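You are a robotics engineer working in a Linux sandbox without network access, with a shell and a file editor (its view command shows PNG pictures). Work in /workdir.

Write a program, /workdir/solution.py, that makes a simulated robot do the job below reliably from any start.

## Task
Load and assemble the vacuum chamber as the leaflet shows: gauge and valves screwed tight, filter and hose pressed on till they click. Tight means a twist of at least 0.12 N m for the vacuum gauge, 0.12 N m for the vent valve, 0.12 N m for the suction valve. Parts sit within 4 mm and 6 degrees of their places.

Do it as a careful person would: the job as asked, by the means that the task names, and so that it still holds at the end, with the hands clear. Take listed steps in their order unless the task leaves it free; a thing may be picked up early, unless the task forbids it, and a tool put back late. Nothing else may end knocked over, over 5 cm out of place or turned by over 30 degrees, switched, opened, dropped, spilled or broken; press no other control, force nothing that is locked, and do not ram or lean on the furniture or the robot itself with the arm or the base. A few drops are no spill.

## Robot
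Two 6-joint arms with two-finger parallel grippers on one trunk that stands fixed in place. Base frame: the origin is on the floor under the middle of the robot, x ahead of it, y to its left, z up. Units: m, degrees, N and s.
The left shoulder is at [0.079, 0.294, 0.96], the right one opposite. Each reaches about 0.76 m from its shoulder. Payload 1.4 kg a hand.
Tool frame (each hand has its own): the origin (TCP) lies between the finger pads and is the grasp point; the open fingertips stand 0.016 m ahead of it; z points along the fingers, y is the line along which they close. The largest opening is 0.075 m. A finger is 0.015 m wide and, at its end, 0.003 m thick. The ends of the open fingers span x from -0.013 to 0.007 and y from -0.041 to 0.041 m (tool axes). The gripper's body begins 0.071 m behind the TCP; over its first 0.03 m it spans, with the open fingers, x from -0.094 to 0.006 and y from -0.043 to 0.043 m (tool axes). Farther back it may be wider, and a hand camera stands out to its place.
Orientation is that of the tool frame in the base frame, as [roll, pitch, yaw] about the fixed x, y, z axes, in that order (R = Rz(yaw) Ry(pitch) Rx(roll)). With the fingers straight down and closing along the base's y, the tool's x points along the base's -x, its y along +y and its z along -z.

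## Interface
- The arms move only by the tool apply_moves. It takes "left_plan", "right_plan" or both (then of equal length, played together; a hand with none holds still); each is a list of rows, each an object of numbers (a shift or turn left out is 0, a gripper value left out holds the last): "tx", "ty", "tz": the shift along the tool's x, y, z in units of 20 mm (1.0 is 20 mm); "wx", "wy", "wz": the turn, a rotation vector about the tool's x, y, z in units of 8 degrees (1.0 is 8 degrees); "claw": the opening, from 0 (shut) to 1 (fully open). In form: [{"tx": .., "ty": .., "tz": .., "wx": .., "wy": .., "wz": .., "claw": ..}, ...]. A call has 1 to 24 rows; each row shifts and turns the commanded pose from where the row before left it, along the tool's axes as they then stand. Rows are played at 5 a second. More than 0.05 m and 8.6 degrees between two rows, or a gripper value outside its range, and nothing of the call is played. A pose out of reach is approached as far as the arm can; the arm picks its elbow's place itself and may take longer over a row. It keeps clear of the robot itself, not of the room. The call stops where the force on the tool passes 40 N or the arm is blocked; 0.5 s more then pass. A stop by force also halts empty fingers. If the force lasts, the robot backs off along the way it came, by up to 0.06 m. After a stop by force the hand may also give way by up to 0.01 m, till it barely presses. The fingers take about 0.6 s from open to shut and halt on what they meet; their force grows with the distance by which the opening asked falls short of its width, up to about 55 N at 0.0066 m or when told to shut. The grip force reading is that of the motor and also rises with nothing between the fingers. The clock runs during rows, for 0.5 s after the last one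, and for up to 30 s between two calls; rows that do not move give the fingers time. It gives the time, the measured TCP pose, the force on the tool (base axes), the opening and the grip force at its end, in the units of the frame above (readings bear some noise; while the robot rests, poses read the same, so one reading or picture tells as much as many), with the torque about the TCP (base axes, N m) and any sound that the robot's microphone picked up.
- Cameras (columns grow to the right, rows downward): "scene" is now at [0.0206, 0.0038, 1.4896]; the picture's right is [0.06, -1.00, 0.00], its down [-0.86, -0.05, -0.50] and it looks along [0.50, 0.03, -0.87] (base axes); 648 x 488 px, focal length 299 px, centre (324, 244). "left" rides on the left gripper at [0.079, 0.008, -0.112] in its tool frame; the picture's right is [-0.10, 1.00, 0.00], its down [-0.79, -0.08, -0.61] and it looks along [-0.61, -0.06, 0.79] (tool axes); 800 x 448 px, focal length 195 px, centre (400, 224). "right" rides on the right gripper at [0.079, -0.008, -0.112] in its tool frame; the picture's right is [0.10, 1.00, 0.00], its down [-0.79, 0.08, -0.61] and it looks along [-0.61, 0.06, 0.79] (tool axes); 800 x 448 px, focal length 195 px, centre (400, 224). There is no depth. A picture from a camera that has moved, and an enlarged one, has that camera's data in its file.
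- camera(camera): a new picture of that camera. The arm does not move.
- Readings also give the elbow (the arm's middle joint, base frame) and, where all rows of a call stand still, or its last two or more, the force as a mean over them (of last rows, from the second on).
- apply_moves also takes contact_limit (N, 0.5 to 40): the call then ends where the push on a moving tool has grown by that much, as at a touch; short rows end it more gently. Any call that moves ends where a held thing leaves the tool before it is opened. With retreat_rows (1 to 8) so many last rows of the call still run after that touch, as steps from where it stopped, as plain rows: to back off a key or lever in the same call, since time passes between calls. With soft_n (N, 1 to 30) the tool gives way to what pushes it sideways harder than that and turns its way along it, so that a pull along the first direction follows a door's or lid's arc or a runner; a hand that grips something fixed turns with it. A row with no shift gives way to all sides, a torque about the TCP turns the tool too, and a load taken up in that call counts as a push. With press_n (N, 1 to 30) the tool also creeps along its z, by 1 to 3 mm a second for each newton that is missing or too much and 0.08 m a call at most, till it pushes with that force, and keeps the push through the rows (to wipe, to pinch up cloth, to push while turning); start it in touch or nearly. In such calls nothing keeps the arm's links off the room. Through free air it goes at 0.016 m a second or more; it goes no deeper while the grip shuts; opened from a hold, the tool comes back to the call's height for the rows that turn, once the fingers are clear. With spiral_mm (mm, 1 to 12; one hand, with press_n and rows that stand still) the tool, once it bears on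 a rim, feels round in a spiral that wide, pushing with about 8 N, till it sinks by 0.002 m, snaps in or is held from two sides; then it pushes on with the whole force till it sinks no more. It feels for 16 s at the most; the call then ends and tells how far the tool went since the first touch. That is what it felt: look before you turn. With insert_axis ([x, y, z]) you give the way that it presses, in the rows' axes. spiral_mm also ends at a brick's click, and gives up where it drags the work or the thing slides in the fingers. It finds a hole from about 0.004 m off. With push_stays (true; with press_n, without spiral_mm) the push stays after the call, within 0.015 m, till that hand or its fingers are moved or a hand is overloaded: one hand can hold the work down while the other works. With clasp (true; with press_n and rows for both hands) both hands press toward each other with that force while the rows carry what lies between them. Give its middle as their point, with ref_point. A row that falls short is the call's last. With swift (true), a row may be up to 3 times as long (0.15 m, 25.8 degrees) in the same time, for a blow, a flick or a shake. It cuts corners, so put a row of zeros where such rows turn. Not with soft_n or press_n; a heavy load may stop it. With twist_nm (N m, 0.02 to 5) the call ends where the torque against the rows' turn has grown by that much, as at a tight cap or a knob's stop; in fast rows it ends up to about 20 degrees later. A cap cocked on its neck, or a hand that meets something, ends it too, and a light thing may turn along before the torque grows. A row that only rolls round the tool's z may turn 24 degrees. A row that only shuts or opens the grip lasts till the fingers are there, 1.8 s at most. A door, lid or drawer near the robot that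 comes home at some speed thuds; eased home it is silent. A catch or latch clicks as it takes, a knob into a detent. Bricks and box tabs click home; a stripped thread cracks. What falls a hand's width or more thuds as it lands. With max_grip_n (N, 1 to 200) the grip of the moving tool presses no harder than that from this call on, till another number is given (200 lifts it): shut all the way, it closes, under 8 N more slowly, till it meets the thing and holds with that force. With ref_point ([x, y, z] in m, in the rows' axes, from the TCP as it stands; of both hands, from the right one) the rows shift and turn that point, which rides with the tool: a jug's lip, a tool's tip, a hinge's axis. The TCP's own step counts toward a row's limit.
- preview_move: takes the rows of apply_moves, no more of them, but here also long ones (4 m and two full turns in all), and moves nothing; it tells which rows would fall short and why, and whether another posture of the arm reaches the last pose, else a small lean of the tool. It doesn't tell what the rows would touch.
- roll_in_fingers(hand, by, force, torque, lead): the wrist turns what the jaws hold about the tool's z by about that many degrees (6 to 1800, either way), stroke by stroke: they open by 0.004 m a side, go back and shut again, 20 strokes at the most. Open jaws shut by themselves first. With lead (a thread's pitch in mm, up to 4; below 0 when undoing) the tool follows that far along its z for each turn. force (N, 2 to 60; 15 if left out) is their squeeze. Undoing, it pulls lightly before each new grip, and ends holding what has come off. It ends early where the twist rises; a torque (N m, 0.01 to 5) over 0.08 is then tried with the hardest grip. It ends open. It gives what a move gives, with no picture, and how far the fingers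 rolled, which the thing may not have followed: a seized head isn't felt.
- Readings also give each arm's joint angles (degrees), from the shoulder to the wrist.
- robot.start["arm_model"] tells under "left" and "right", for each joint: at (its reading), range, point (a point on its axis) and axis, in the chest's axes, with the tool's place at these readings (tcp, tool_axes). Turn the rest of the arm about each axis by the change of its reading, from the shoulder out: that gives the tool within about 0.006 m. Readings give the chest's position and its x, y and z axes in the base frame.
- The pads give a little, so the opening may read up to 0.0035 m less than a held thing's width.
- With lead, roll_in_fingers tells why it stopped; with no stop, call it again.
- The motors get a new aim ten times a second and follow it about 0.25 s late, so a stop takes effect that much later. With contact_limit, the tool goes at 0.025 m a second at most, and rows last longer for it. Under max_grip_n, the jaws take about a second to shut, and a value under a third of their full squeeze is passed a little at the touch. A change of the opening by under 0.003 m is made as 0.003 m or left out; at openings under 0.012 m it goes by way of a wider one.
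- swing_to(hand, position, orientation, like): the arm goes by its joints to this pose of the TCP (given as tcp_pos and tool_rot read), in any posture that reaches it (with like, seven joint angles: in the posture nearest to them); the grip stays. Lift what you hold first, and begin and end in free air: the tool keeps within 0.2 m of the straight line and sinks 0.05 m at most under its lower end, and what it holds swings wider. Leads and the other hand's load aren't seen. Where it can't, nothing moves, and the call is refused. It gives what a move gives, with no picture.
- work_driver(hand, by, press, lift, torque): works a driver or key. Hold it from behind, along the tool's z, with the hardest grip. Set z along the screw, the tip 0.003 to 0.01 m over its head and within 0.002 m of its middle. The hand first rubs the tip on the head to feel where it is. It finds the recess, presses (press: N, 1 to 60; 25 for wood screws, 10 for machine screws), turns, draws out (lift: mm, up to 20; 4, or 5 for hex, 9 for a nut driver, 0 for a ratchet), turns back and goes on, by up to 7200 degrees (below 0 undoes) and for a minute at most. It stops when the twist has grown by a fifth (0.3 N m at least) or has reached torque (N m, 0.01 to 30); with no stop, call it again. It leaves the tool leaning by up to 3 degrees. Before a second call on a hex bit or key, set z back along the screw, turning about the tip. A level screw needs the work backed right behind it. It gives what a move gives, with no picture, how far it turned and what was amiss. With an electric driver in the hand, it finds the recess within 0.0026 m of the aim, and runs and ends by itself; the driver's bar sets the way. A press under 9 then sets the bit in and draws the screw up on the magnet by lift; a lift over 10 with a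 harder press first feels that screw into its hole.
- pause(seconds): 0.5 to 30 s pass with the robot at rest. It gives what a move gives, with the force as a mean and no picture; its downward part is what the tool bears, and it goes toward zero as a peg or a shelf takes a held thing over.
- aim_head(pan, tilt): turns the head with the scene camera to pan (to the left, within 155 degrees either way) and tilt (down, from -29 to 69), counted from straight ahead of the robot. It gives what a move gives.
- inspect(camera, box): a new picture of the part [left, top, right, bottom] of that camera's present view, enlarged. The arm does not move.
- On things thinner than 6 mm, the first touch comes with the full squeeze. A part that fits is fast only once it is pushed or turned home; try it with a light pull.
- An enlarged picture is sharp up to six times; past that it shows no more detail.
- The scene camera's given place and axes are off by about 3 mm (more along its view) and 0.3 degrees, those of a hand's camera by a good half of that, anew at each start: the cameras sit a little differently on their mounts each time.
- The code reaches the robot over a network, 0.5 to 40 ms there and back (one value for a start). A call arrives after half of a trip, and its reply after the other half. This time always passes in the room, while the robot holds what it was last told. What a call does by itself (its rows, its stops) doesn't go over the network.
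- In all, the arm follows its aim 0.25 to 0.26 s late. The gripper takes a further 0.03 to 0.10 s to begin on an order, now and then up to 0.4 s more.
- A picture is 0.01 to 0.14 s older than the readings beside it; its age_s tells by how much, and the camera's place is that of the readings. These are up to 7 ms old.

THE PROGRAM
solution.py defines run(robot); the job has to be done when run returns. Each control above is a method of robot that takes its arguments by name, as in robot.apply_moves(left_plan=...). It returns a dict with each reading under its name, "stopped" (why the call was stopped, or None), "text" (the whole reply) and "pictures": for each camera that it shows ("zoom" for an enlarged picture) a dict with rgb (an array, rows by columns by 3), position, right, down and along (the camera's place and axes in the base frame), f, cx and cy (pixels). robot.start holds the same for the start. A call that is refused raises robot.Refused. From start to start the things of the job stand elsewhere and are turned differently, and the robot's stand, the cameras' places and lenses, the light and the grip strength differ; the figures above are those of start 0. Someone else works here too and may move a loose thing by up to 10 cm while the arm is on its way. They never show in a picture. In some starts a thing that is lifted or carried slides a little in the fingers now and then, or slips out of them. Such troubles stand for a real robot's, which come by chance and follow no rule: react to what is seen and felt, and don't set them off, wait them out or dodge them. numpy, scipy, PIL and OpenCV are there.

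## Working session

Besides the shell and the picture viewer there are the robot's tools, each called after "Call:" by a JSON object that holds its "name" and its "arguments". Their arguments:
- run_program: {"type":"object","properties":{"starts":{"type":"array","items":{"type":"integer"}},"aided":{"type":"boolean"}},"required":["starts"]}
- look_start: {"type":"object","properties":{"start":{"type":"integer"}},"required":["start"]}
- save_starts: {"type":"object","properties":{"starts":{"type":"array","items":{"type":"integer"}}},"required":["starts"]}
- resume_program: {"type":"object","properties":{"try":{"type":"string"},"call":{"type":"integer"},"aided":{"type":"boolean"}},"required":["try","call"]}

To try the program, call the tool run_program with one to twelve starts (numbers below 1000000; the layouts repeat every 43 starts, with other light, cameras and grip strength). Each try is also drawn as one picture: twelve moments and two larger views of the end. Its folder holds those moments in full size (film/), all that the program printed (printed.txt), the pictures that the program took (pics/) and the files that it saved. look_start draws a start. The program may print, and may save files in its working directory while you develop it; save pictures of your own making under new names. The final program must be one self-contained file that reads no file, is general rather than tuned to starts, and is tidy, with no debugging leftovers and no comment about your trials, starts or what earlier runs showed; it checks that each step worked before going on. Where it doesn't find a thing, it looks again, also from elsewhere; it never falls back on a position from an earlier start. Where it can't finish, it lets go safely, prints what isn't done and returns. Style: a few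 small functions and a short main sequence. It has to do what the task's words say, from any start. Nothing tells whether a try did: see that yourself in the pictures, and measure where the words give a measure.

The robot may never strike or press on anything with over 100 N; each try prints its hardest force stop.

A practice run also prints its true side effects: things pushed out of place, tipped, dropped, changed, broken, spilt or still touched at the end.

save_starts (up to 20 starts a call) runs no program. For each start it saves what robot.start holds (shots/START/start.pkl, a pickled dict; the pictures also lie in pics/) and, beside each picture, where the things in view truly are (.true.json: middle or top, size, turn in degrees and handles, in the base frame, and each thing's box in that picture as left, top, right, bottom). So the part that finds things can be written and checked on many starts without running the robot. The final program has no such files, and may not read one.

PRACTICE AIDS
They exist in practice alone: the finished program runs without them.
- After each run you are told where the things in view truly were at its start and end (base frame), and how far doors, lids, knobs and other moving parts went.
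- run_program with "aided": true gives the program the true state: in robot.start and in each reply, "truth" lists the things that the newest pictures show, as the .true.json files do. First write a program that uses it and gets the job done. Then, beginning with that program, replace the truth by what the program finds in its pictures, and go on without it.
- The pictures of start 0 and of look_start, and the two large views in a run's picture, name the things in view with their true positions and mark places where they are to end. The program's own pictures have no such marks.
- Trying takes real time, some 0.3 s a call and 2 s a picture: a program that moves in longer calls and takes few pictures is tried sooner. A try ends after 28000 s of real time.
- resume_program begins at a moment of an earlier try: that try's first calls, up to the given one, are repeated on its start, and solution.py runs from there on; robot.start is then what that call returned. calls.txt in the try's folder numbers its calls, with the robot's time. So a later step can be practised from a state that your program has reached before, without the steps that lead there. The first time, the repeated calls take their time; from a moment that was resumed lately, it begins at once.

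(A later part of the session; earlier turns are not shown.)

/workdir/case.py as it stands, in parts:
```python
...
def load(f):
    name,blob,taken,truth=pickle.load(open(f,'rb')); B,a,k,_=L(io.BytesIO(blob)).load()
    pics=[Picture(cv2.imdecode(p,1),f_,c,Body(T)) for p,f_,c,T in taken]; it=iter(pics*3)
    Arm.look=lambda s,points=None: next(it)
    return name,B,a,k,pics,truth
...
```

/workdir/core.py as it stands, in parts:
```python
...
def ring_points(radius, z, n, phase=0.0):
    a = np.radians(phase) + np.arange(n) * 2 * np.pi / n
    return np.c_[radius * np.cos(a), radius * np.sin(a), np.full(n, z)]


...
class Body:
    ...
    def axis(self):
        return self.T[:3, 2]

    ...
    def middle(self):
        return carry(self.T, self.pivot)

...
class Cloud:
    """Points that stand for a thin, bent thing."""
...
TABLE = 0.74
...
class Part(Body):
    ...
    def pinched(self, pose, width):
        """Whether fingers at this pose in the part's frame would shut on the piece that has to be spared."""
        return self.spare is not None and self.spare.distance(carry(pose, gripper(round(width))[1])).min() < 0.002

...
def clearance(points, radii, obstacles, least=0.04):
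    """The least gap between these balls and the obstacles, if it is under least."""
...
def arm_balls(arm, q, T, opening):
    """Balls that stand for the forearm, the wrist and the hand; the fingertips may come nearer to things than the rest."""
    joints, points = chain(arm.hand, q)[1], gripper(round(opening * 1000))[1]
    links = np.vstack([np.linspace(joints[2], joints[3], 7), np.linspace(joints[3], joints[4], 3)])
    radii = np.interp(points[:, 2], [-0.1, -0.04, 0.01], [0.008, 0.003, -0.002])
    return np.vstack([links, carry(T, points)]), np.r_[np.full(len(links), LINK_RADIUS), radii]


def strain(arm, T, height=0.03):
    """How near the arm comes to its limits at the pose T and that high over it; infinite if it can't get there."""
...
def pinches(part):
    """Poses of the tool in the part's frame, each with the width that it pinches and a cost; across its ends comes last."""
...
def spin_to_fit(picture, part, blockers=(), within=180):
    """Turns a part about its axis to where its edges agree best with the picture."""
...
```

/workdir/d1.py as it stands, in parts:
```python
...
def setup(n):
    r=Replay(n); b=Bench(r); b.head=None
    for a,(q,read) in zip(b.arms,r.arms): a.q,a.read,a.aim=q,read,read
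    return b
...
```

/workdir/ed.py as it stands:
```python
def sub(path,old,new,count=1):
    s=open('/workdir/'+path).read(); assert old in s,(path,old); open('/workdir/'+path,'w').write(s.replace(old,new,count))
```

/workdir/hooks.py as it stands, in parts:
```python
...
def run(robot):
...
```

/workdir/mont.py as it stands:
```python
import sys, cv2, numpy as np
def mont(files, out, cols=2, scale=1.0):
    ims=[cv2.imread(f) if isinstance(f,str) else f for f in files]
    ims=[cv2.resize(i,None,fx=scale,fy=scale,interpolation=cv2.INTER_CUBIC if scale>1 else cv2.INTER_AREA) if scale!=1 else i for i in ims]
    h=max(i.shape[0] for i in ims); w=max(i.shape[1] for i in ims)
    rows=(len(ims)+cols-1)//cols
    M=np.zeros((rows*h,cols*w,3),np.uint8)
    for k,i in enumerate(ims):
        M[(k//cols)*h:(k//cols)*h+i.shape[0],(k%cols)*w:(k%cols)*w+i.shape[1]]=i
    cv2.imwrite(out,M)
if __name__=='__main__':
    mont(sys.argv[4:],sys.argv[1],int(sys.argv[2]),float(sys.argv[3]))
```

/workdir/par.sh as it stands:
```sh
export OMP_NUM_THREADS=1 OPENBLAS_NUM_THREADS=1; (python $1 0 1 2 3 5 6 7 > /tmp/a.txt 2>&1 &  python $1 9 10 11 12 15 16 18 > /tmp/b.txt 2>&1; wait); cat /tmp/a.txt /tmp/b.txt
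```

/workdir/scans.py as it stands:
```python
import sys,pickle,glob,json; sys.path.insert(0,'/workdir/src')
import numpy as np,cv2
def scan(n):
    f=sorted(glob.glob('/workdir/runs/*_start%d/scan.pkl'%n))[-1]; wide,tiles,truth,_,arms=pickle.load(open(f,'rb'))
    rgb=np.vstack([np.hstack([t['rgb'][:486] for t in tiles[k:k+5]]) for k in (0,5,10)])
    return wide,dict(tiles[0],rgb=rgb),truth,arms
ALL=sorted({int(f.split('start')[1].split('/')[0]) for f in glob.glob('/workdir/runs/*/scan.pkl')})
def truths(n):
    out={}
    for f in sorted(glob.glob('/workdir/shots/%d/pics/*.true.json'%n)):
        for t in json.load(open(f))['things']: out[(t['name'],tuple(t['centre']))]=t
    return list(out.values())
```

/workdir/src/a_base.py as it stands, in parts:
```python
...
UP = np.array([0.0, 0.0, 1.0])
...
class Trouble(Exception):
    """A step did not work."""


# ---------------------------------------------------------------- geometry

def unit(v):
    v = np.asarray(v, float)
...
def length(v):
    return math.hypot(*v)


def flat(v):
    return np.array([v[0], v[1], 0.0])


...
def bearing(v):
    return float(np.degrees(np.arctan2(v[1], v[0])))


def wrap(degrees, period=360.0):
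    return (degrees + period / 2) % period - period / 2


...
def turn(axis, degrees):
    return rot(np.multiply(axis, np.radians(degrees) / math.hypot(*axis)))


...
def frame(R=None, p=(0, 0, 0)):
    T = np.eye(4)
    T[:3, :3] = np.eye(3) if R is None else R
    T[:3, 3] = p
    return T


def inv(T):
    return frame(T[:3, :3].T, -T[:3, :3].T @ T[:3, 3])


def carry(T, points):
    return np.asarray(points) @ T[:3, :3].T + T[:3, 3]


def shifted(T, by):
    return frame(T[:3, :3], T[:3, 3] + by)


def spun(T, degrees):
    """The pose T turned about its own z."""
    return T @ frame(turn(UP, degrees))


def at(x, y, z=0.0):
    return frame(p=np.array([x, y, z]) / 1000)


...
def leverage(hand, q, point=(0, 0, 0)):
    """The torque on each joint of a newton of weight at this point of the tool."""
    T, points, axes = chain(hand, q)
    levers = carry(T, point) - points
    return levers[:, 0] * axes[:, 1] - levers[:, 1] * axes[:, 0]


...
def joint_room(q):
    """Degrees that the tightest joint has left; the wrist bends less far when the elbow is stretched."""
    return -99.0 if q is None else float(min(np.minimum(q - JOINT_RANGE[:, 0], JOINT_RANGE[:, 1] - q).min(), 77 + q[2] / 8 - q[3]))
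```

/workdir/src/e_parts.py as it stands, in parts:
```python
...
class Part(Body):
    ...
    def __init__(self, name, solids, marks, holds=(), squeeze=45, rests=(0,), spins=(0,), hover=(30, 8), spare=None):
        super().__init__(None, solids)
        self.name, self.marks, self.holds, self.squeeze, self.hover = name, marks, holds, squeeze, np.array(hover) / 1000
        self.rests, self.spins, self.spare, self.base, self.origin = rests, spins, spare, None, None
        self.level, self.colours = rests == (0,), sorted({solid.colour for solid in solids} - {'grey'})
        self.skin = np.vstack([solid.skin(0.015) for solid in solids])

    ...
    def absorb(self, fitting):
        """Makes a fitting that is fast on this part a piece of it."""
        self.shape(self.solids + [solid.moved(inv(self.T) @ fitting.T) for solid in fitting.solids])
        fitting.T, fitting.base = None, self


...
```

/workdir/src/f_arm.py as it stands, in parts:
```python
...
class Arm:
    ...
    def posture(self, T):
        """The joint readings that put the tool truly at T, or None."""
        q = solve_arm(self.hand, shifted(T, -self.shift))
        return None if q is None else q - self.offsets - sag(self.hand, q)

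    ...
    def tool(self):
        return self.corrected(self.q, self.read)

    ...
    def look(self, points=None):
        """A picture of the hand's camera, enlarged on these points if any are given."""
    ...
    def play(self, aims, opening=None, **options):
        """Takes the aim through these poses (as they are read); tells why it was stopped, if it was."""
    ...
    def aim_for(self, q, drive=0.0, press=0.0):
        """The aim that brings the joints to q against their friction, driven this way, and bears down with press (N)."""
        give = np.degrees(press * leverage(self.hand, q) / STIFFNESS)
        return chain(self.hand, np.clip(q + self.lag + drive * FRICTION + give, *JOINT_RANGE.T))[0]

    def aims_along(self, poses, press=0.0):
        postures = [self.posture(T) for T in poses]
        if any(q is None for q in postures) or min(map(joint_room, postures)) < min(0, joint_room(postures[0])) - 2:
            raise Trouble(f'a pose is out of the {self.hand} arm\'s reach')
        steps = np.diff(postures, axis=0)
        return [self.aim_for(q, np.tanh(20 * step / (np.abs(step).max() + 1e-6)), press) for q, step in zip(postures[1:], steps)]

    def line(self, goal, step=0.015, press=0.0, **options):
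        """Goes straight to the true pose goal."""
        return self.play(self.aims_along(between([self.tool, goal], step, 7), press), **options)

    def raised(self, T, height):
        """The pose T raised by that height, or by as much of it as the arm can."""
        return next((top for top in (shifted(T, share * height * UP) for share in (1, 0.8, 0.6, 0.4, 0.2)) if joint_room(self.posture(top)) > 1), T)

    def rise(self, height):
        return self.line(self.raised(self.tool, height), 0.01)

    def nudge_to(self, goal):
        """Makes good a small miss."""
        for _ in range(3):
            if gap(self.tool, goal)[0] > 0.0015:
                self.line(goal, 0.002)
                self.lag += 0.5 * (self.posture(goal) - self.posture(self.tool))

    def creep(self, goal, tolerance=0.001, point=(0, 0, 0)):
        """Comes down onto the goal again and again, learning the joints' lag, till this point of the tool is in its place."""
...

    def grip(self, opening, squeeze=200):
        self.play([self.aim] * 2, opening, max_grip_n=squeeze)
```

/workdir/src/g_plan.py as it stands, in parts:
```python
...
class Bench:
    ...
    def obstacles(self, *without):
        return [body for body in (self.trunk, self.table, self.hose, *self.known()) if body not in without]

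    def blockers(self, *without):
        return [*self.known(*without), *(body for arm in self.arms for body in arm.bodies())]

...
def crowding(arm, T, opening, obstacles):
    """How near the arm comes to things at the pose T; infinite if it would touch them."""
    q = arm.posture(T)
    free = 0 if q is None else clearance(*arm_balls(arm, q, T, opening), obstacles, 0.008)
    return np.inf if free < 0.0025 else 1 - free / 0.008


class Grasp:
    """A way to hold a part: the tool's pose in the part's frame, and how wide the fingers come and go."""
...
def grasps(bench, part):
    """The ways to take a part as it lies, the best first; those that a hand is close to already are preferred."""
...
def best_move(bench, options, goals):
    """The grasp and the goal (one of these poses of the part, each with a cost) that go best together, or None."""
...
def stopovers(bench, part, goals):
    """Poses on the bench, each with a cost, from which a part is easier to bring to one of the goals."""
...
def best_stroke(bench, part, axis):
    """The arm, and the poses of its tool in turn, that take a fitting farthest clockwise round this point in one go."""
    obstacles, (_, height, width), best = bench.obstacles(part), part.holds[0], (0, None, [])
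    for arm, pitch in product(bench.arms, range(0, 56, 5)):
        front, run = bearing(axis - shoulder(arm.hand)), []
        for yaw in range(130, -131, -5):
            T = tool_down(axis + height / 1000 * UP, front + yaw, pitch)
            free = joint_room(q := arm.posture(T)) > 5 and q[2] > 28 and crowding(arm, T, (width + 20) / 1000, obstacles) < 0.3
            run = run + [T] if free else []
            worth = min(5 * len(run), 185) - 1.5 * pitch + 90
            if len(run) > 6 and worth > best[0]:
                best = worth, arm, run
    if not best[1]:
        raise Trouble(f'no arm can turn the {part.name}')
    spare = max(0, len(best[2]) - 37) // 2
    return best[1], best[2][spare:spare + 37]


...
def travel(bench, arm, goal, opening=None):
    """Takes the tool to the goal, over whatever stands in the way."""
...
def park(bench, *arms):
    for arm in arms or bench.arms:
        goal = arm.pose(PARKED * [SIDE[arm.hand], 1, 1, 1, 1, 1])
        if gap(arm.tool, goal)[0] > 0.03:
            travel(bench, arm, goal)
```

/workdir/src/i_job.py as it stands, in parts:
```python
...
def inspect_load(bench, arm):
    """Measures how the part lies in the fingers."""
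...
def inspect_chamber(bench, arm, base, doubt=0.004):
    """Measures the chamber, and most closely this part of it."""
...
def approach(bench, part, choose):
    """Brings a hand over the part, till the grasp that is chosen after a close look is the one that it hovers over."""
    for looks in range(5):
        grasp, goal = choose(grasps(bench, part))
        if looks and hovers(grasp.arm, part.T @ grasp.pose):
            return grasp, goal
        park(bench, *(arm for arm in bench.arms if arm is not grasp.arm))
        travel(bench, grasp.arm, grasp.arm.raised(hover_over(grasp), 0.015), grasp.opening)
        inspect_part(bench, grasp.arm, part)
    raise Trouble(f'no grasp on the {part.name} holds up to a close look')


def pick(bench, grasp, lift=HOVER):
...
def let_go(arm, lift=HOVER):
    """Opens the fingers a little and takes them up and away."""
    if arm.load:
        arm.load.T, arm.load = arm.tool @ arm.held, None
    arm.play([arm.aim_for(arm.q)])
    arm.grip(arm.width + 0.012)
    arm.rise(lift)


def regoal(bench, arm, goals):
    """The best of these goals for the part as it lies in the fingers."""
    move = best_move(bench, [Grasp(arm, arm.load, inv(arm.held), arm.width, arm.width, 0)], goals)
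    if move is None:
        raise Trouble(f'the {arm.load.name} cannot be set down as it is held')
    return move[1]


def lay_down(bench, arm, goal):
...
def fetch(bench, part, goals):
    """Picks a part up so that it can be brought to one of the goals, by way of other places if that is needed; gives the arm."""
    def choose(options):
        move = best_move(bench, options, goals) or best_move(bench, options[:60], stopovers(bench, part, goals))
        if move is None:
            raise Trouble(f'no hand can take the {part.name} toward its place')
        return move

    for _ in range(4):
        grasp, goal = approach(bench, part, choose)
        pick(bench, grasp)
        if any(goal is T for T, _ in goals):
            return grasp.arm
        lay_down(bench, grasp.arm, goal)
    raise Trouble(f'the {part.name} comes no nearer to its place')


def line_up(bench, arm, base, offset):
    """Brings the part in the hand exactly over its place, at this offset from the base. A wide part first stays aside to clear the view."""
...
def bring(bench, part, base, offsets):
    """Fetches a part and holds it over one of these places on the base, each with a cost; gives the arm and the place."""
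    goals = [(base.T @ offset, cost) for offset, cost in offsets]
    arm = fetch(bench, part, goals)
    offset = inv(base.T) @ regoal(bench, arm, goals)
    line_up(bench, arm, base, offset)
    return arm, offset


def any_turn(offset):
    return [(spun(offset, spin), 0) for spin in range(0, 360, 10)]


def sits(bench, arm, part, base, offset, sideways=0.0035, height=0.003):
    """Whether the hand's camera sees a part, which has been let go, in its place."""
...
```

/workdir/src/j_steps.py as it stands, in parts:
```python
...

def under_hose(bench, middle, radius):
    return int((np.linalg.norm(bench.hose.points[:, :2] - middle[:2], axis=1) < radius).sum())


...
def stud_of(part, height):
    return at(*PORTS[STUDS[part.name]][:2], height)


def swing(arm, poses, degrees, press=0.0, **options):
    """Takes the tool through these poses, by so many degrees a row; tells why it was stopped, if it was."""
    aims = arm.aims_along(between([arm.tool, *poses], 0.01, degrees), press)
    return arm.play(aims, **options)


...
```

View /workdir/v/m.jpg

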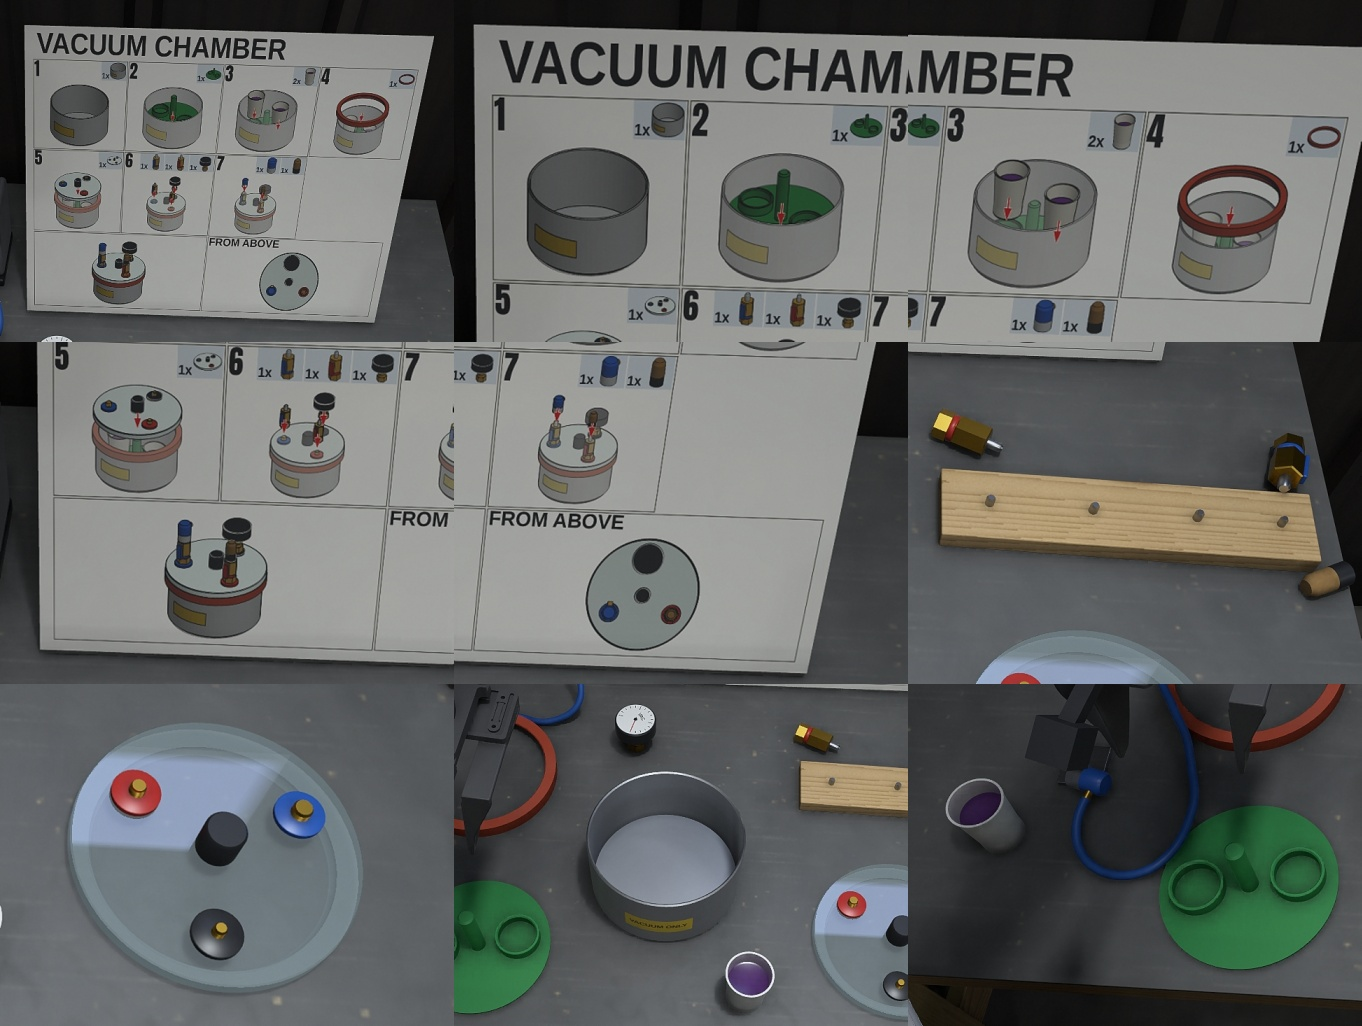

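```bash
cd /workdir && cp -r src old/src3 && cat ed.py && python - <<'E'
from ed import sub
sub('src/a_base.py','''def at(x, y''','''def yawed(T, degrees):
    """The pose T turned about the vertical through it."""
    return frame(turn(UP, degrees) @ T[:3, :3], T[:3, 3])


def at(x, y''')
sub('src/g_plan.py','''"""The arm, and the poses of its tool in turn, that take a fitting farthest clockwise round this point in one go."""''',
 '''"""The arm that takes a fitting farthest clockwise round this point in one go, its tool's first pose, and the turn."""''')
sub('src/g_plan.py','''    spare = max(0, len(best[2]) - 37) // 2
    return best[1], best[2][spare:spare + 37]''','''    _, arm, run = best
    return arm, run[max(0, len(run) - 37) // 2], min(180, 5 * len(run) - 5)''')
sub('src/i_job.py','''def regoal(bench, arm, goals):
    """The best of these goals for the part as it lies in the fingers."""
    move = best_move(bench, [Grasp(arm, arm.load, inv(arm.held), arm.width, arm.width, 0)], goals)
    if move is None:
        raise Trouble(f'the {arm.load.name} cannot be set down as it is held')
    return move[1]
''','''def take_hold(bench, part):
    """Grips a part from above where it stands; gives the arm."""
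    grasp, _ = approach(bench, part, lambda options: best_move(bench, options, [(part.T, 0)]))
    pick(bench, grasp, 0)
    return grasp.arm
''')
sub('src/i_job.py','''        grasp, goal = choose(grasps(bench, part))
        if looks''','''        if (move := choose(grasps(bench, part))) is None:
            raise OutOfReach(f'no hand can take the {part.name} toward its place')
        grasp, goal = move
        if looks''')
sub('src/i_job.py','''    """Picks a part up so that it can be brought to one of the goals, by way of other places if that is needed; gives the arm."""
    def choose(options):
        move = best_move(bench, options, goals) or best_move(bench, options[:60], stopovers(bench, part, goals))
        if move is None:
            raise Trouble(f'no hand can take the {part.name} toward its place')
        return move

    for _ in range(4):
        grasp, goal = approach(bench, part, choose)
        pick(bench, grasp)
        if any(goal is T for T, _ in goals):
            return grasp.arm
        lay_down(bench, grasp.arm, goal)
''','''    """Picks a part up, by way of other places if that is needed; gives the arm, and the goal that it can bring the part to."""
    def choose(options):
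        return best_move(bench, options, goals) or best_move(bench, options[:60], stopovers(bench, part, goals))

    for _ in range(4):
        grasp, _ = approach(bench, part, choose)
        pick(bench, grasp)
        arm = grasp.arm
        if (move := choose([Grasp(arm, part, inv(arm.held), arm.width, arm.width, 0)])) is None:
            raise Trouble(f'the {part.name} cannot be set down as it is held')
        if any(move[1] is goal for goal, _ in goals):
            return arm, move[1]
        lay_down(bench, arm, move[1])
''')
sub('src/i_job.py','''    goals = [(base.T @ offset, cost) for offset, cost in offsets]
    arm = fetch(bench, part, goals)
    offset = inv(base.T) @ regoal(bench, arm, goals)
''','''    arm, goal = fetch(bench, part, [(base.T @ offset, cost) for offset, cost in offsets])
    offset = inv(base.T) @ goal
''')
sub('src/a_base.py','''    """A step did not work."""
''','''    """A step did not work."""


class OutOfReach(Trouble):
    """No hand can take a part as it lies."""
''')
sub('src/j_steps.py','''    def choose(options):
        move = best_move(bench, options, goals)
        if move is None:
            raise Trouble(f'the {part.name} cannot be drawn from under the hose')
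        return move

    grasp, goal = approach(bench, part, choose)
''','''    grasp, goal = approach(bench, part, lambda options: best_move(bench, options, goals))
''')
s=open('src/j_steps.py').read()
s=s[:s.index('def swing(')]+'''def swing(arm, T, first, last, press=0.0, **options):
    """Turns the tool about the vertical, from so many degrees clockwise of the pose T to so many."""
    angles = np.linspace(first, last, int(abs(last - first) / 7.8) + 2)
    return arm.play(arm.aims_along([yawed(T, -a) for a in angles], press), **options)


def stand_on(bench, part, lid, offsets):
    """Stands a fitting on its stud or nipple, with a bit of a turn to help it down; gives the arm, which still holds it."""
    arm, offset = bring(bench, part, lid, offsets)
    for _ in range(4):
        place = lid.T @ offset
        arm.line(shifted(place, -0.002 * UP) @ inv(arm.held), 0.002)
        turns = (spun(place, -spin) @ inv(arm.held) for spin in range(0, 11 if part.spare else 41, 5))
        poses = list(takewhile(lambda T: joint_room(arm.posture(T)) > 2 and crowding(arm, T, arm.width, bench.obstacles(part)) < 1, turns))
        arm.play(arm.aims_along([arm.tool, *(poses or [arm.tool])], 3))
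        arm.relax()
        inspect_load(bench, arm)
        inspect_chamber(bench, arm, lid)
        miss = carry(inv(lid.T @ offset), part.p)
        if length(miss[:2]) < 0.0022 and miss[2] < 0.0015:
            return arm
        arm.rise(0.02)
        line_up(bench, arm, lid, offset)
    raise Trouble(f'the {part.name} does not find its place on the lid')


def wind(arm, start, sweep, loose):
    """One stroke: in one go as far as the fitting is surely loose, then by steps. Gives the turn, and whether the fitting came to a stand."""
    def gone():
        return (bearing(start[:3, 1]) - bearing(arm.tool[:3, 1]) + 30) % 360 - 30

    arm.line(start, press=STEADY)
    if loose > 10 and swing(arm, start, 0, min(loose, sweep), STEADY, twist_nm=0.45):
        arm.line(yawed(start, -gone()), press=STEADY)
    while (before := gone()) < sweep - 4:
        swing(arm, start, before, before + 5, STEADY)
        if gone() - before < 2.3:
            return gone(), True
    return gone(), False


def tighten(bench, part, lid):
    """Screws a fitting down, stroke by stroke, till it holds against the wrist; gives the arm."""
    stud, opening = stud_of(part, 23), (part.holds[0][2] + 20) / 1000
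    planned = (lid.T @ stud)[:3, 3]
    arm, first, sweep = best_stroke(bench, part, planned)
    park(bench, *(other for other in bench.arms if other is not arm))
    travel(bench, arm, arm.raised(first, 0.05), opening)
    if not sits(bench, arm, part, lid, stud_of(part, 25.5 - min(part.turned / FULL_THREAD, 1) * 4.8), 0.003, 0.0025):
        part.base = None
        raise Trouble(f'the {part.name} does not stand on its stud')
    for k in range(6 * 360 // sweep):
        start = shifted(first, (lid.T @ stud)[:3, 3] - planned)
        if k:
            arm.nudge_to(start)
        else:
            arm.creep(arm.raised(start, 0.04), 0.0015)
            arm.line(start, 0.006)
        arm.grip(0, 45)
        if arm.width < 0.015:
            part.base = None
            raise Trouble(f'the {part.name} has left its stud')
        gone, stands = wind(arm, start, sweep, 0.86 * FULL_THREAD - part.turned)
        part.turned += gone
        arm.relax()
        arm.grip(opening)
        if stands and (part.turned > 0.8 * FULL_THREAD or gone < 5):
            return arm
        swing(arm, start, gone, 0)
        inspect_chamber(bench, arm, lid)
    raise Trouble(f'the {part.name} does not get tight')


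def true_up(bench, lid):
    """Turns the lid back by its knob if it has crept round."""
    def askew():
        return wrap(bearing(lid.T[:3, 0]) - bearing(bench.parts['pot'].T[:3, 0]))

    if abs(askew()) > 3.5:
        arm = take_hold(bench, lid)
        for _ in range(4):
            if abs(askew()) > 1.2:
                arm.line(yawed(lid.T, -askew() - 2 * np.sign(askew())) @ inv(arm.held))
                arm.relax()
                inspect_load(bench, arm)
        let_go(arm, 0.06)
        lid.T = frame(turn(UP, bearing(lid.T[:3, 0])), carry(lid.base.T, 0.0085 * UP))
        inspect_chamber(bench, arm, lid)


def make_fast(bench, arm, part, height):
    """Checks that a fitting, which has been let go, is down on its seat; from then on it is a piece of the lid."""
    lid = bench.parts['lid']
    part.T = lid.T @ stud_of(part, height)
    if len(part.spins) > 1:
        spin_to_fit(arm.look(part.hull), part, bench.blockers(part))
    if not sits(bench, arm, part, lid, inv(lid.T) @ part.T, 0.003, 0.0025):
        raise Trouble(f'the {part.name} is not down on its seat')
    part.T = lid.T @ spun(stud_of(part, height), bearing((inv(lid.T) @ part.T)[:3, 0]))
    lid.absorb(part)


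def screw_on(bench, part):
    lid = bench.parts['lid']
    if part.base is None:
        let_go(stand_on(bench, part, lid, any_turn(stud_of(part, 25.5))))
        part.base, part.turned = lid, 0
    if part.T is not None:
        arm = tighten(bench, part, lid)
        arm.rise(0.05)
        make_fast(bench, arm, part, 20.7)
    true_up(bench, lid)


def push_home(arm, lid):
    """Presses the fitting in the hand down, harder and harder as far as the wrist bears it; tells whether it clicked."""
    part = arm.load
    home = frame(turn(UP, bearing(part.T[:3, 0])), (lid.T @ stud_of(part, 61.4))[:3, 3]) @ inv(arm.held)
    most, clicked = min(34, 2.6 / np.abs(leverage(arm.hand, arm.q)[3:]).max()), False
    for press in np.arange(2, most + 1, 4):
        stopped = arm.line(home, 0.003, press)
        clicked = 'click' in arm.reply['text']
        if clicked or stopped or length(flat(arm.tool[:3, 3] - home[:3, 3])) > 0.007:
            break
    arm.relax()
    return clicked


def press_on(bench, part):
    lid = bench.parts['lid']
    offsets = any_turn(stud_of(part, 72))
    if part.spare:
        offsets = [(offset, abs(wrap(bearing(offset[:3, 0]) - 110)) / 60) for offset, _ in offsets]
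    arm = stand_on(bench, part, lid, offsets)
    for _ in range(3):
        push_home(arm, lid)
        let_go(arm)
        try:
            return make_fast(bench, arm, part, 61.4)
        except Trouble:
            arm = take_hold(bench, part)
            inspect_chamber(bench, arm, lid)
    raise Trouble(f'the {part.name} does not click home')
'''
s=s.replace('''leaflet

def under_hose''','''leaflet

FULL_THREAD = 3 * 360
STEADY = 6


def under_hose''')
open('src/j_steps.py','w').write(s)
sub('src/f_arm.py','''    def grip(self''','''    def relax(self):
        self.play([self.aim_for(self.q)])

    def grip(self''')
sub('src/i_job.py','''    arm.play([arm.aim_for(arm.q)])
''','''    arm.relax()
''')
sub('src/e_parts.py','''self.base, self.origin = rests, spins, spare, None, None''','''self.base, self.origin, self.turned = rests, spins, spare, None, None, 0''')
E
python build.py; sed -i 's/arm,s=best_stroke(b,p,(P\[.lid.\].T@stud_of(p,23))\[:3,3\]); out\[-1\]+=.\[%s%d\/%d\].%(arm.hand\[0\],5\*len(s)-5,angle(s\[0\]\[:3,2\],-UP)+0.5)/arm,s,sw=best_stroke(b,p,(P["lid"].T@stud_of(p,23))[:3,3]); out[-1]+="[%s%d\/%d]"%(arm.hand[0],sw,angle(s[:3,2],-UP)+0.5)/' p1.py; grep -n best_stroke p1.py; cat d1.py; cat d4.py
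```

```text
def sub(path,old,new,count=1):
    s=open('/workdir/'+path).read(); assert old in s,(path,old); open('/workdir/'+path,'w').write(s.replace(old,new,count))
27:                try: arm,s,sw=best_stroke(b,p,(P["lid"].T@stud_of(p,23))[:3,3]); out[-1]+="[%s%d/%d]"%(arm.hand[0],sw,angle(s[:3,2],-UP)+0.5)
from scans import *; from core import *; import time,dev
TRUE={'pot':'chamber pot','carrier':'cup carrier','first cup':'silicone cup','second cup':'silicone cup','gasket':'rim gasket','lid':'chamber lid','gauge':'vacuum gauge','filter':'air filter','coupler':'hose coupler','holder':'fittings holder','pump':'vacuum pump'}
class Replay:
    def __init__(s,n):
        s.wide,s.big,_,s.arms=scan_(n); s.start=pickle.load(open('shots/%d/start.pkl'%n,'rb'))
        s.full=cv2.resize(s.wide['rgb'],None,fx=6,fy=6,interpolation=cv2.INTER_CUBIC).astype(np.float32)
        for i in range(3):
            for j in range(5):
                t=s.big['rgb'][486*i:486*i+486,648*j:648*j+648]; w=s.full[648+486*i:648+486*i+486,324+648*j:324+648*j+648]; w[:]=t*np.median(w)/np.median(t)
    def camera(s,camera): return {'pictures':{'scene':s.wide}}
    def aim_head(s,**k): pass
    def inspect(s,camera,box):
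        l,t,r,b=box; k=648/(r-l); rgb=cv2.resize(s.full[6*t:6*b,6*l:6*r],(648,488),interpolation=cv2.INTER_AREA).clip(0,255).astype(np.uint8)
        return {'pictures':{'zoom':dict(s.wide,rgb=rgb,f=s.wide['f']*k,cx=(324-l)*k,cy=(244-t)*k)}}
import scans; scan_=scans.scan
def setup(n):
    r=Replay(n); b=Bench(r); b.head=None
    for a,(q,read) in zip(b.arms,r.arms): a.q,a.read,a.aim=q,read,read
    return b
def dist(n,part,T):
    c=carry(T,part.pivot); L=[length(flat(c-t['centre'])) for t in truths(n) if t['name']==TRUE.get(part.name,part.name)]
    return round(1000*min(L)) if L else -1
if __name__=='__main__':
  for n in map(int,sys.argv[1:]):
    b=setup(n); pic=scan(b.robot,'scene'); t0=time.time(); search(b,pic)
    print(n,'%.0fs'%(time.time()-t0),' '.join('%s %s'%(p.name[:4],'%.2f(%d)'%(p.score,dist(n,p,p.T)) if p.T is not None else '---') for p in b.parts.values()),flush=True)
from d1 import *; import core
core.park=lambda *a:None
for n in map(int,sys.argv[1:]):
    b=setup(n); t0=time.time(); pic=survey(b); T=[t for t in truths(n) if t['name']=='chamber pot']
    print(n,'%.0fs'%(time.time()-t0),' '.join('%s %s'%(p.name[:4],'%d'%(dist(n,p,p.T)) if p.T is not None else '---') for p in b.parts.values()),'yaw',round(wrap(bearing(b.parts['pot'].T[:3,0]))),T and T[0]['yaw'],flush=True)
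    pickle.dump(({k:p.T for k,p in b.parts.items()},b.hose.points,b.spots,b.area),open('v/survey%d.pkl'%n,'wb'))
    im=np.ascontiguousarray(pic.rgb[:,:,::-1].clip(0,255).astype(np.uint8))
    for p in b.known():
        for u,v in Outline(pic,p,b.known()).pixels(): cv2.circle(im,(int(u),int(v)),2,(0,255,255) if p.name!="leaflet" else (0,0,255),-1)
    for u,v in pic.project(b.hose.points)[::3]: cv2.circle(im,(int(u),int(v)),1,(255,0,255),-1)
    for u,v in pic.project(b.spots): cv2.circle(im,(int(u),int(v)),5,(0,255,0),-1)
    c=pic.project([(0.95,0.62,TABLE),(0.2,-0.5,TABLE),(0.2,0.55,TABLE)]); x0,x1,y0,y1=int(max(0,c[2,0])),int(c[1,0]),int(c[0,1]),int(c[1,1]); im=im[y0:y1,x0:x1]
    cv2.imwrite('v/s%d.png'%n,cv2.resize(im,(1000,500),interpolation=cv2.INTER_AREA))
```

```bash
cd /workdir && time bash par.sh p1.py; python mont.py v/m.jpg 2 0.8 v/s3.png v/s5.png v/s6.png v/s7.png
```

```text
0 14s [0.44 0.02] carr:l+20(1.0) firs:l+9(0.9) seco:r+9(0.9) HOSE gask:l+9(2.2) lid:r-19(1.7) gaug:l+29(1.5)[l140/25] suct:r-40(2.4)[l180/0] vent:r-59(3.3)[r180/0] filt:r_r-49(3.4) coup:l-49(3.5)
1 24s [0.5  0.02] carr:l+20(1.0) firs:l+20(1.0) seco:l+29(1.4) gask:l+9(2.3) lid:r+29(1.9) gaug:r-40(3.8)[l130/50] suct:r_l-59(2.9)[l180/5] vent:r_l-59(3.1)[r160/15] filt:r-49(3.4) coup:l_l-49(2.6)
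2 31s [ 0.36 -0.07] carr:r+0(0.8) firs:r-10(2.9) seco:r-10(1.1) gask:l+9(2.2) lid:r+0(1.5) gaug:r_r_r-59(3.0)[r180/0] suct:r_l-59(4.3)[l180/0] vent:r-59(4.1)[r180/0] filt:r_l-49(3.4) coup:l-49(2.1)
3 27s [0.38 0.02] carr:l+0(0.8) firs:r+0(0.8) seco:l+0(0.9) gask:l+9(2.2) lid:r-10(1.6) gaug:r+20(1.0)[l180/10] suct:r_l-49(3.0)[l180/0] vent:FAIL(0)[l180/0] filt:r_l-49(3.4) coup:l-59(3.5)
5 21s [ 0.41 -0.07] carr:r+9(0.9) firs:r+0(0.8) seco:r-10(2.6) HOSE gask:l+9(2.3) lid:r+0(1.5) gaug:r-10(0.9)[r180/5] suct:l-59(3.4)[r180/0] vent:r-49(4.6)[r180/0] filt:r_l-49(3.5) coup:FAIL(0)
6 44s [ 0.38 -0.08] carr:r+0(0.8) firs:r-10(2.9) seco:r-10(1.1) HOSE gask:l+9(2.2) lid:r+0(1.5) gaug:r+9(1.9)[r180/0] suct:r_l-59(3.2)[r180/0] vent:r_r_r_r_LOOP[r180/0] filt:r_l-49(3.6) coup:FAIL(0)
7 23s [0.41 0.13] HOSE carr:l+0(0.8) firs:l+0(1.1) seco:l-10(1.1) HOSE gask:l+9(2.2) lid:l+0(1.5) gaug:l_l-49(2.1)[l180/5] suct:r_l-59(2.8)[l180/0] vent:r-49(4.8)[l180/0] filt:r_l-49(3.4) coup:l-59(3.6)
9 15s [0.45 0.04] carr:l+9(0.9) firs:l+9(0.9) seco:l-10(1.2) HOSE gask:l+9(2.2) lid:l+29(1.9) gaug:r+29(1.2)[l140/25] suct:r-59(3.0)[l180/0] vent:r-59(3.7)[l180/5] filt:r-49(3.4) coup:l-49(3.5)
10 28s [ 0.36 -0.09] carr:r+0(0.8) firs:r-10(2.9) seco:r-10(3.2) HOSE gask:r+9(2.2) lid:r+0(1.5) gaug:r+9(1.2)[r180/0] suct:r_l-49(3.0)[l180/0] vent:r_r-59(2.7)[r180/0] filt:r-70(4.5) coup:l-59(3.2)
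11 23s [0.44 0.06] carr:l+9(0.9) firs:l+0(0.8) seco:l-10(1.3) HOSE gask:l+9(2.2) lid:r+20(1.7) gaug:r+29(1.3)[l160/20] suct:r-49(3.3)[l180/0] vent:r_r-49(2.6)[l180/5] filt:r_l-49(3.4) coup:l+49(3.1)
12 14s [0.45 0.12] carr:l+0(0.8) firs:l+0(0.8) seco:l+0(0.9) HOSE gask:l+9(2.2) lid:l+20(1.7) gaug:l+29(2.9)[l170/15] suct:r_l-49(3.0)[l180/0] vent:r-49(2.9)[l180/0] filt:r-70(4.1) coup:l-59(3.5)
15 45s [ 0.34 -0.07] carr:r+0(0.8) firs:r+0(1.0) seco:r-10(3.7) gask:l+9(2.2) lid:r+0(1.5) gaug:r_r_r_r_LOOP[r180/0] suct:r_l-49(2.7)[l180/0] vent:r-49(2.6)[r180/0] filt:r-49(3.4) coup:l_l_l_l_LOOP
16 18s [ 0.38 -0.  ] carr:l+9(0.9) firs:l-10(2.8) seco:l-10(2.6) gask:l+9(2.2) lid:r+0(1.5) gaug:r-19(1.0)[r180/10] suct:r-30(1.7)[l180/0] vent:r-59(3.0)[r180/0] filt:r-49(3.3) coup:l-59(3.1)
18 22s [0.47 0.04] carr:l+20(1.0) firs:l+9(0.9) seco:l-10(1.5) HOSE gask:l+9(2.2) lid:r-19(2.3) gaug:r+49(1.4)[l140/35] suct:r_l-49(2.7)[l180/0] vent:r-59(2.8)[r180/10] filt:r_r-49(3.4) coup:l+49(2.9)
real	3m6.495s
user	5m50.956s
sys	0m1.547s
```

View /workdir/v/m.jpg

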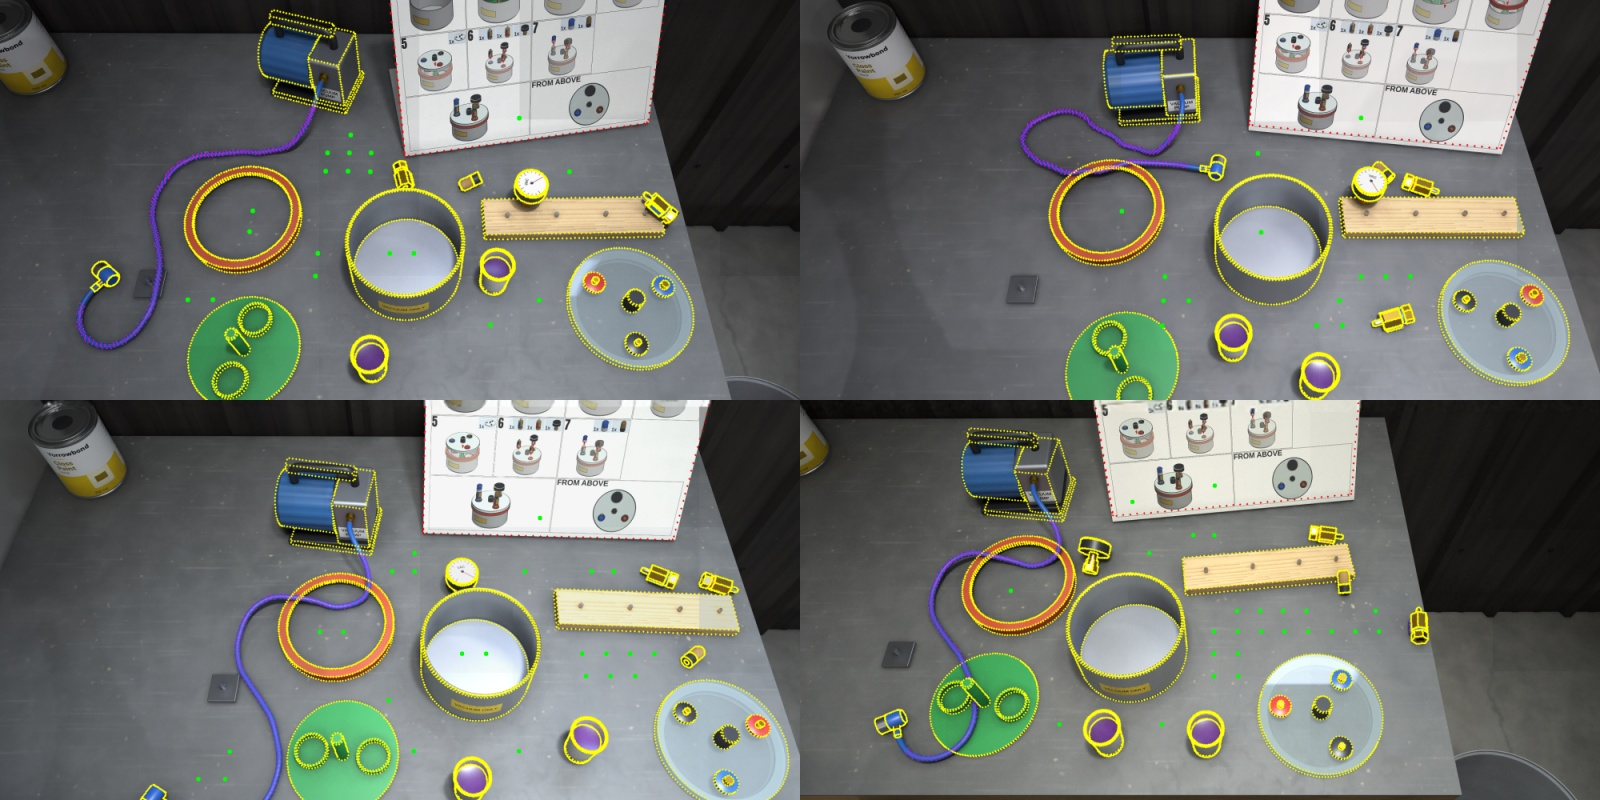

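```bash
cd /workdir && cat > p3.py <<'E'
from d1 import *; import core, collections
def late(n,upto):
    b=setup(n); Ts,h,b.spots,b.area=pickle.load(open('v/survey%d.pkl'%n,'rb')); h=h[np.linalg.norm(h-Ts['suction valve'][:3,3],axis=1)>0.06]; b.hose=Cloud(h); P=b.parts
    for k,T in Ts.items(): P[k].T=T
    pot=P['pot']
    for k,o in (('carrier',at(0,0,6)),('first cup',at(42,0,10)),('second cup',at(-42,0,10)),('gasket',at(0,0,74.5)),('lid',at(0,0,83))): P[k].T=pot.T@o; P[k].base=pot
    g=np.array([(x,y,TABLE) for x in np.arange(0.2,0.7,0.036) for y in np.arange(-0.5,0.6,0.036)]); b.spots=g[(b.area.find_simplex(g[:,None,:2]+ring_points(0.02,0,4)[:,:2])>=0).all(1)]
    for k in ('gauge','suction valve','vent valve','filter'):
        if k==upto: break
        P[k].T=P['lid'].T@stud_of(P[k],61.4 if k=='filter' else 20.7); P['lid'].absorb(P[k])
    return b,P[upto]
def goals_of(b,p): return [(b.parts['lid'].T@o,c) for o,c in any_turn(stud_of(p,72 if p.name in('filter','coupler') else 25.5))]
def txt(arm,T): return '%s %s p%.0f y%.0f side%.2f'%(arm.hand[0],(T[:3,3]*1000).round(),np.degrees(np.arctan2(-T[2,0],-T[2,2])),wrap(bearing(T[:3,1])-90),T[2,1])
if __name__=='__main__':
  for n,name in ((3,'vent valve'),(5,'coupler'),(6,'coupler'),(6,'vent valve'),(15,'gauge'),(15,'coupler')):
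    b,p=late(n,name); print(n,name,p.middle.round(3),'axis',p.axis.round(2),'x',p.T[:3,0].round(2),'pot',b.parts['pot'].p.round(3),'leaflet',b.parts['leaflet'].p.round(2),round(bearing(b.parts['leaflet'].T[:3,0])))
    why=collections.Counter()
    for (deep,w,worse),arm in product(pinches(p),b.arms):
        T=p.T@deep
        if T[2,2]>-0.55 or abs(T[2,1])>0.3: continue
        if strain(arm,T)==np.inf: why[arm.hand[0],'reach']+=1; continue
        T=T@at(0,0,-7)
        if p.pinched(inv(p.T)@T,w): why[arm.hand[0],'spare']+=1; continue
        balls=arm_balls(arm,arm.posture(T),T,(w+7)/1000); o=min(b.obstacles(p),key=lambda o:clearance(*balls,[o]))
        why[arm.hand[0],getattr(o,'name',type(o).__name__),round(1000*clearance(*balls,[o])/3)*3]+=1
    print('   ',dict(why))
    for k in range(3):
        o=grasps(b,p); G=goals_of(b,p); m=best_move(b,o,G)
        if m: print('    direct',txt(m[0].arm,p.T@m[0].pose),'->',txt(m[0].arm,m[1]@m[0].pose)); break
        m=best_move(b,o[:60],stopovers(b,p,G))
        if not m: break
        print('    via',len(o),txt(m[0].arm,p.T@m[0].pose),'->',txt(m[0].arm,m[1]@m[0].pose),'axis',m[1][:3,2].round(2),'x',m[1][:3,0].round(2)); p.T=m[1]
E
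python p3.py
```

```text
3 vent valve [0.529 0.024 0.751] axis [-0.97 -0.24 -0.07] x [ 0.24 -0.87 -0.43] pot [0.384 0.019 0.74 ] leaflet [ 0.62 -0.18  0.74] -81
    {('l', 'reach'): 236, ('r', 'reach'): 241, ('l', 'lid', -15): 19, ('l', 'lid', -12): 9, ('r', 'lid', -12): 11, ('r', 'lid', -15): 10, ('l', 'lid', -27): 4, ('r', 'lid', -27): 5, ('l', 'lid', -24): 3, ('r', 'lid', -24): 3, ('l', 'lid', -21): 3, ('r', 'lid', -21): 2, ('l', 'lid', -18): 1, ('r', 'lid', -18): 1, ('l', 'lid', -33): 3, ('r', 'lid', -33): 3, ('l', 'lid', -30): 1, ('r', 'lid', -30): 1, ('l', 'lid', -39): 1, ('r', 'lid', -39): 1, ('l', 'lid', -42): 1, ('r', 'lid', -42): 1, ('l', 'lid', -36): 1, ('r', 'lid', -36): 1, ('l', 'lid', -45): 1, ('r', 'lid', -45): 1, ('r', 'lid', -3): 1, ('r', 'Body', -21): 1, ('r', 'lid', -6): 1, ('r', 'filter', -6): 1, ('r', 'gasket', 0): 1, ('l', 'gasket', -6): 2, ('l', 'lid', -9): 1}
5 coupler [0.552 0.011 0.752] axis [-0.99  0.16  0.03] x [0.17 0.99 0.02] pot [ 0.408 -0.074  0.74 ] leaflet [ 0.62 -0.26  0.74] -97
    {('l', 'reach'): 184, ('r', 'reach'): 185, ('l', 'spare'): 25, ('r', 'spare'): 21, ('l', 'lid', -12): 1, ('r', 'lid', -12): 3, ('l', 'gasket', -3): 1, ('r', 'gasket', -6): 1, ('r', 'Body', 3): 1, ('l', 'lid', -18): 1, ('r', 'lid', -18): 1}
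6 coupler [0.195 0.341 0.751] axis [ 0.88 -0.47 -0.01] x [-0.47 -0.88  0.02] pot [ 0.384 -0.082  0.74 ] leaflet [ 0.62 -0.22  0.74] -92
    {('l', 'spare'): 101, ('r', 'reach'): 211, ('l', 'reach'): 100, ('l', 'Body', -60): 1, ('l', 'Body', -30): 3, ('l', 'Body', -18): 2, ('l', 'Body', -27): 1, ('l', 'Body', -33): 1, ('l', 'Body', -69): 1, ('r', 'Body', -36): 1, ('l', 'Body', -36): 2}
6 vent valve [ 0.52  -0.475  0.751] axis [-0.37 -0.93 -0.02] x [ 0.85 -0.33 -0.41] pot [ 0.384 -0.082  0.74 ] leaflet [ 0.62 -0.22  0.74] -92
    {('l', 'reach'): 278, ('r', 'reach'): 113, ('r', 'Body', -6): 3, ('r', 'holder', 0): 36, ('r', 'Body', 3): 14, ('r', 'holder', 3): 9, ('r', 'Body', 6): 1, ('r', 'holder', -3): 40, ('r', 'Body', -9): 9, ('r', 'Body', -33): 3, ('r', 'Body', -36): 1, ('r', 'Body', -15): 8, ('r', 'Body', -3): 21, ('r', 'Body', 0): 9, ('r', 'Body', -39): 4, ('r', 'Body', -21): 3, ('r', 'Body', -18): 1, ('r', 'holder', -6): 2, ('r', 'filter', -9): 1}
    via 33 r [ 514. -473.  759.] p30 y-22 side0.02 -> r [ 272. -212.  766.] p-6 y-70 side0.02 axis [-0.94 -0.34 -0.02] x [ 0.19 -0.46 -0.87]
    via 12 r [ 272. -213.  763.] p-15 y-70 side0.02 -> r [ 272. -211.  762.] p-0 y-70 side0.02 axis [-0.94 -0.34 -0.02] x [ 0.25 -0.66 -0.71]
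    via 12 r [ 271. -209.  762.] p15 y-70 side0.02 -> r [ 272. -211.  764.] p-0 y-70 side0.02 axis [-0.94 -0.34 -0.02] x [ 0.19 -0.46 -0.87]
15 gauge [ 0.367 -0.35   0.772] axis [-0.43  0.17 -0.89] x [ 0.77 -0.45 -0.46] pot [ 0.339 -0.069  0.74 ] leaflet [ 0.63 -0.25  0.74] -86
    {('l', 'reach'): 110, ('r', 'holder', 6): 1, ('r', 'Body', 9): 7, ('r', 'Body', 12): 4, ('r', 'Body', -3): 1, ('r', 'reach'): 66, ('r', 'holder', 3): 1, ('r', 'Body', 6): 13, ('r', 'Body', -9): 2, ('r', 'holder', 0): 1, ('r', 'Body', 3): 10, ('r', 'holder', -12): 1, ('r', 'suction valve', -3): 2, ('r', 'suction valve', 6): 1}
    via 38 r [ 361. -348.  759.] p42 y-21 side-0.00 -> r [514. -95. 767.] p-5 y-38 side0.13 axis [-0.74  0.62 -0.26] x [ 0.2  -0.17 -0.97]
    via 7 r [514. -95. 767.] p5 y-40 side0.00 -> r [ 295. -284.  767.] p-32 y0 side0.00 axis [-0.93  0.    0.37] x [-0.37  0.   -0.93]
    via 12 r [ 295. -284.  767.] p-2 y0 side0.00 -> r [ 295. -284.  767.] p-2 y0 side0.00 axis [-0.93  0.    0.37] x [-0.37  0.   -0.93]
15 coupler [0.347 0.409 0.753] axis [ 0.86 -0.51  0.06] x [-0.52 -0.85  0.09] pot [ 0.339 -0.069  0.74 ] leaflet [ 0.63 -0.25  0.74] -86
    {('l', 'spare'): 124, ('r', 'reach'): 218, ('l', 'Body', 0): 4, ('l', 'Body', 3): 7, ('l', 'reach'): 77, ('l', 'Body', -42): 1, ('l', 'Body', -24): 1, ('l', 'Body', -12): 1, ('l', 'Body', -3): 3}
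    via 14 l [351. 415. 759.] p0 y59 side-0.06 -> l [270. 110. 764.] p35 y-130 side-0.00 axis [-0.77  0.64  0.  ] x [ 0.56  0.66 -0.5 ]
    via 8 l [268. 107. 762.] p0 y50 side0.00 -> l [269. 109. 767.] p-15 y50 side0.00 axis [-0.77  0.64  0.  ] x [ 0.45  0.54 -0.71]
    via 11 l [269. 108. 763.] p0 y50 side0.00 -> l [270. 109. 766.] p-15 y50 side0.00 axis [-0.77  0.64  0.  ] x [ 0.32  0.38 -0.87]
```

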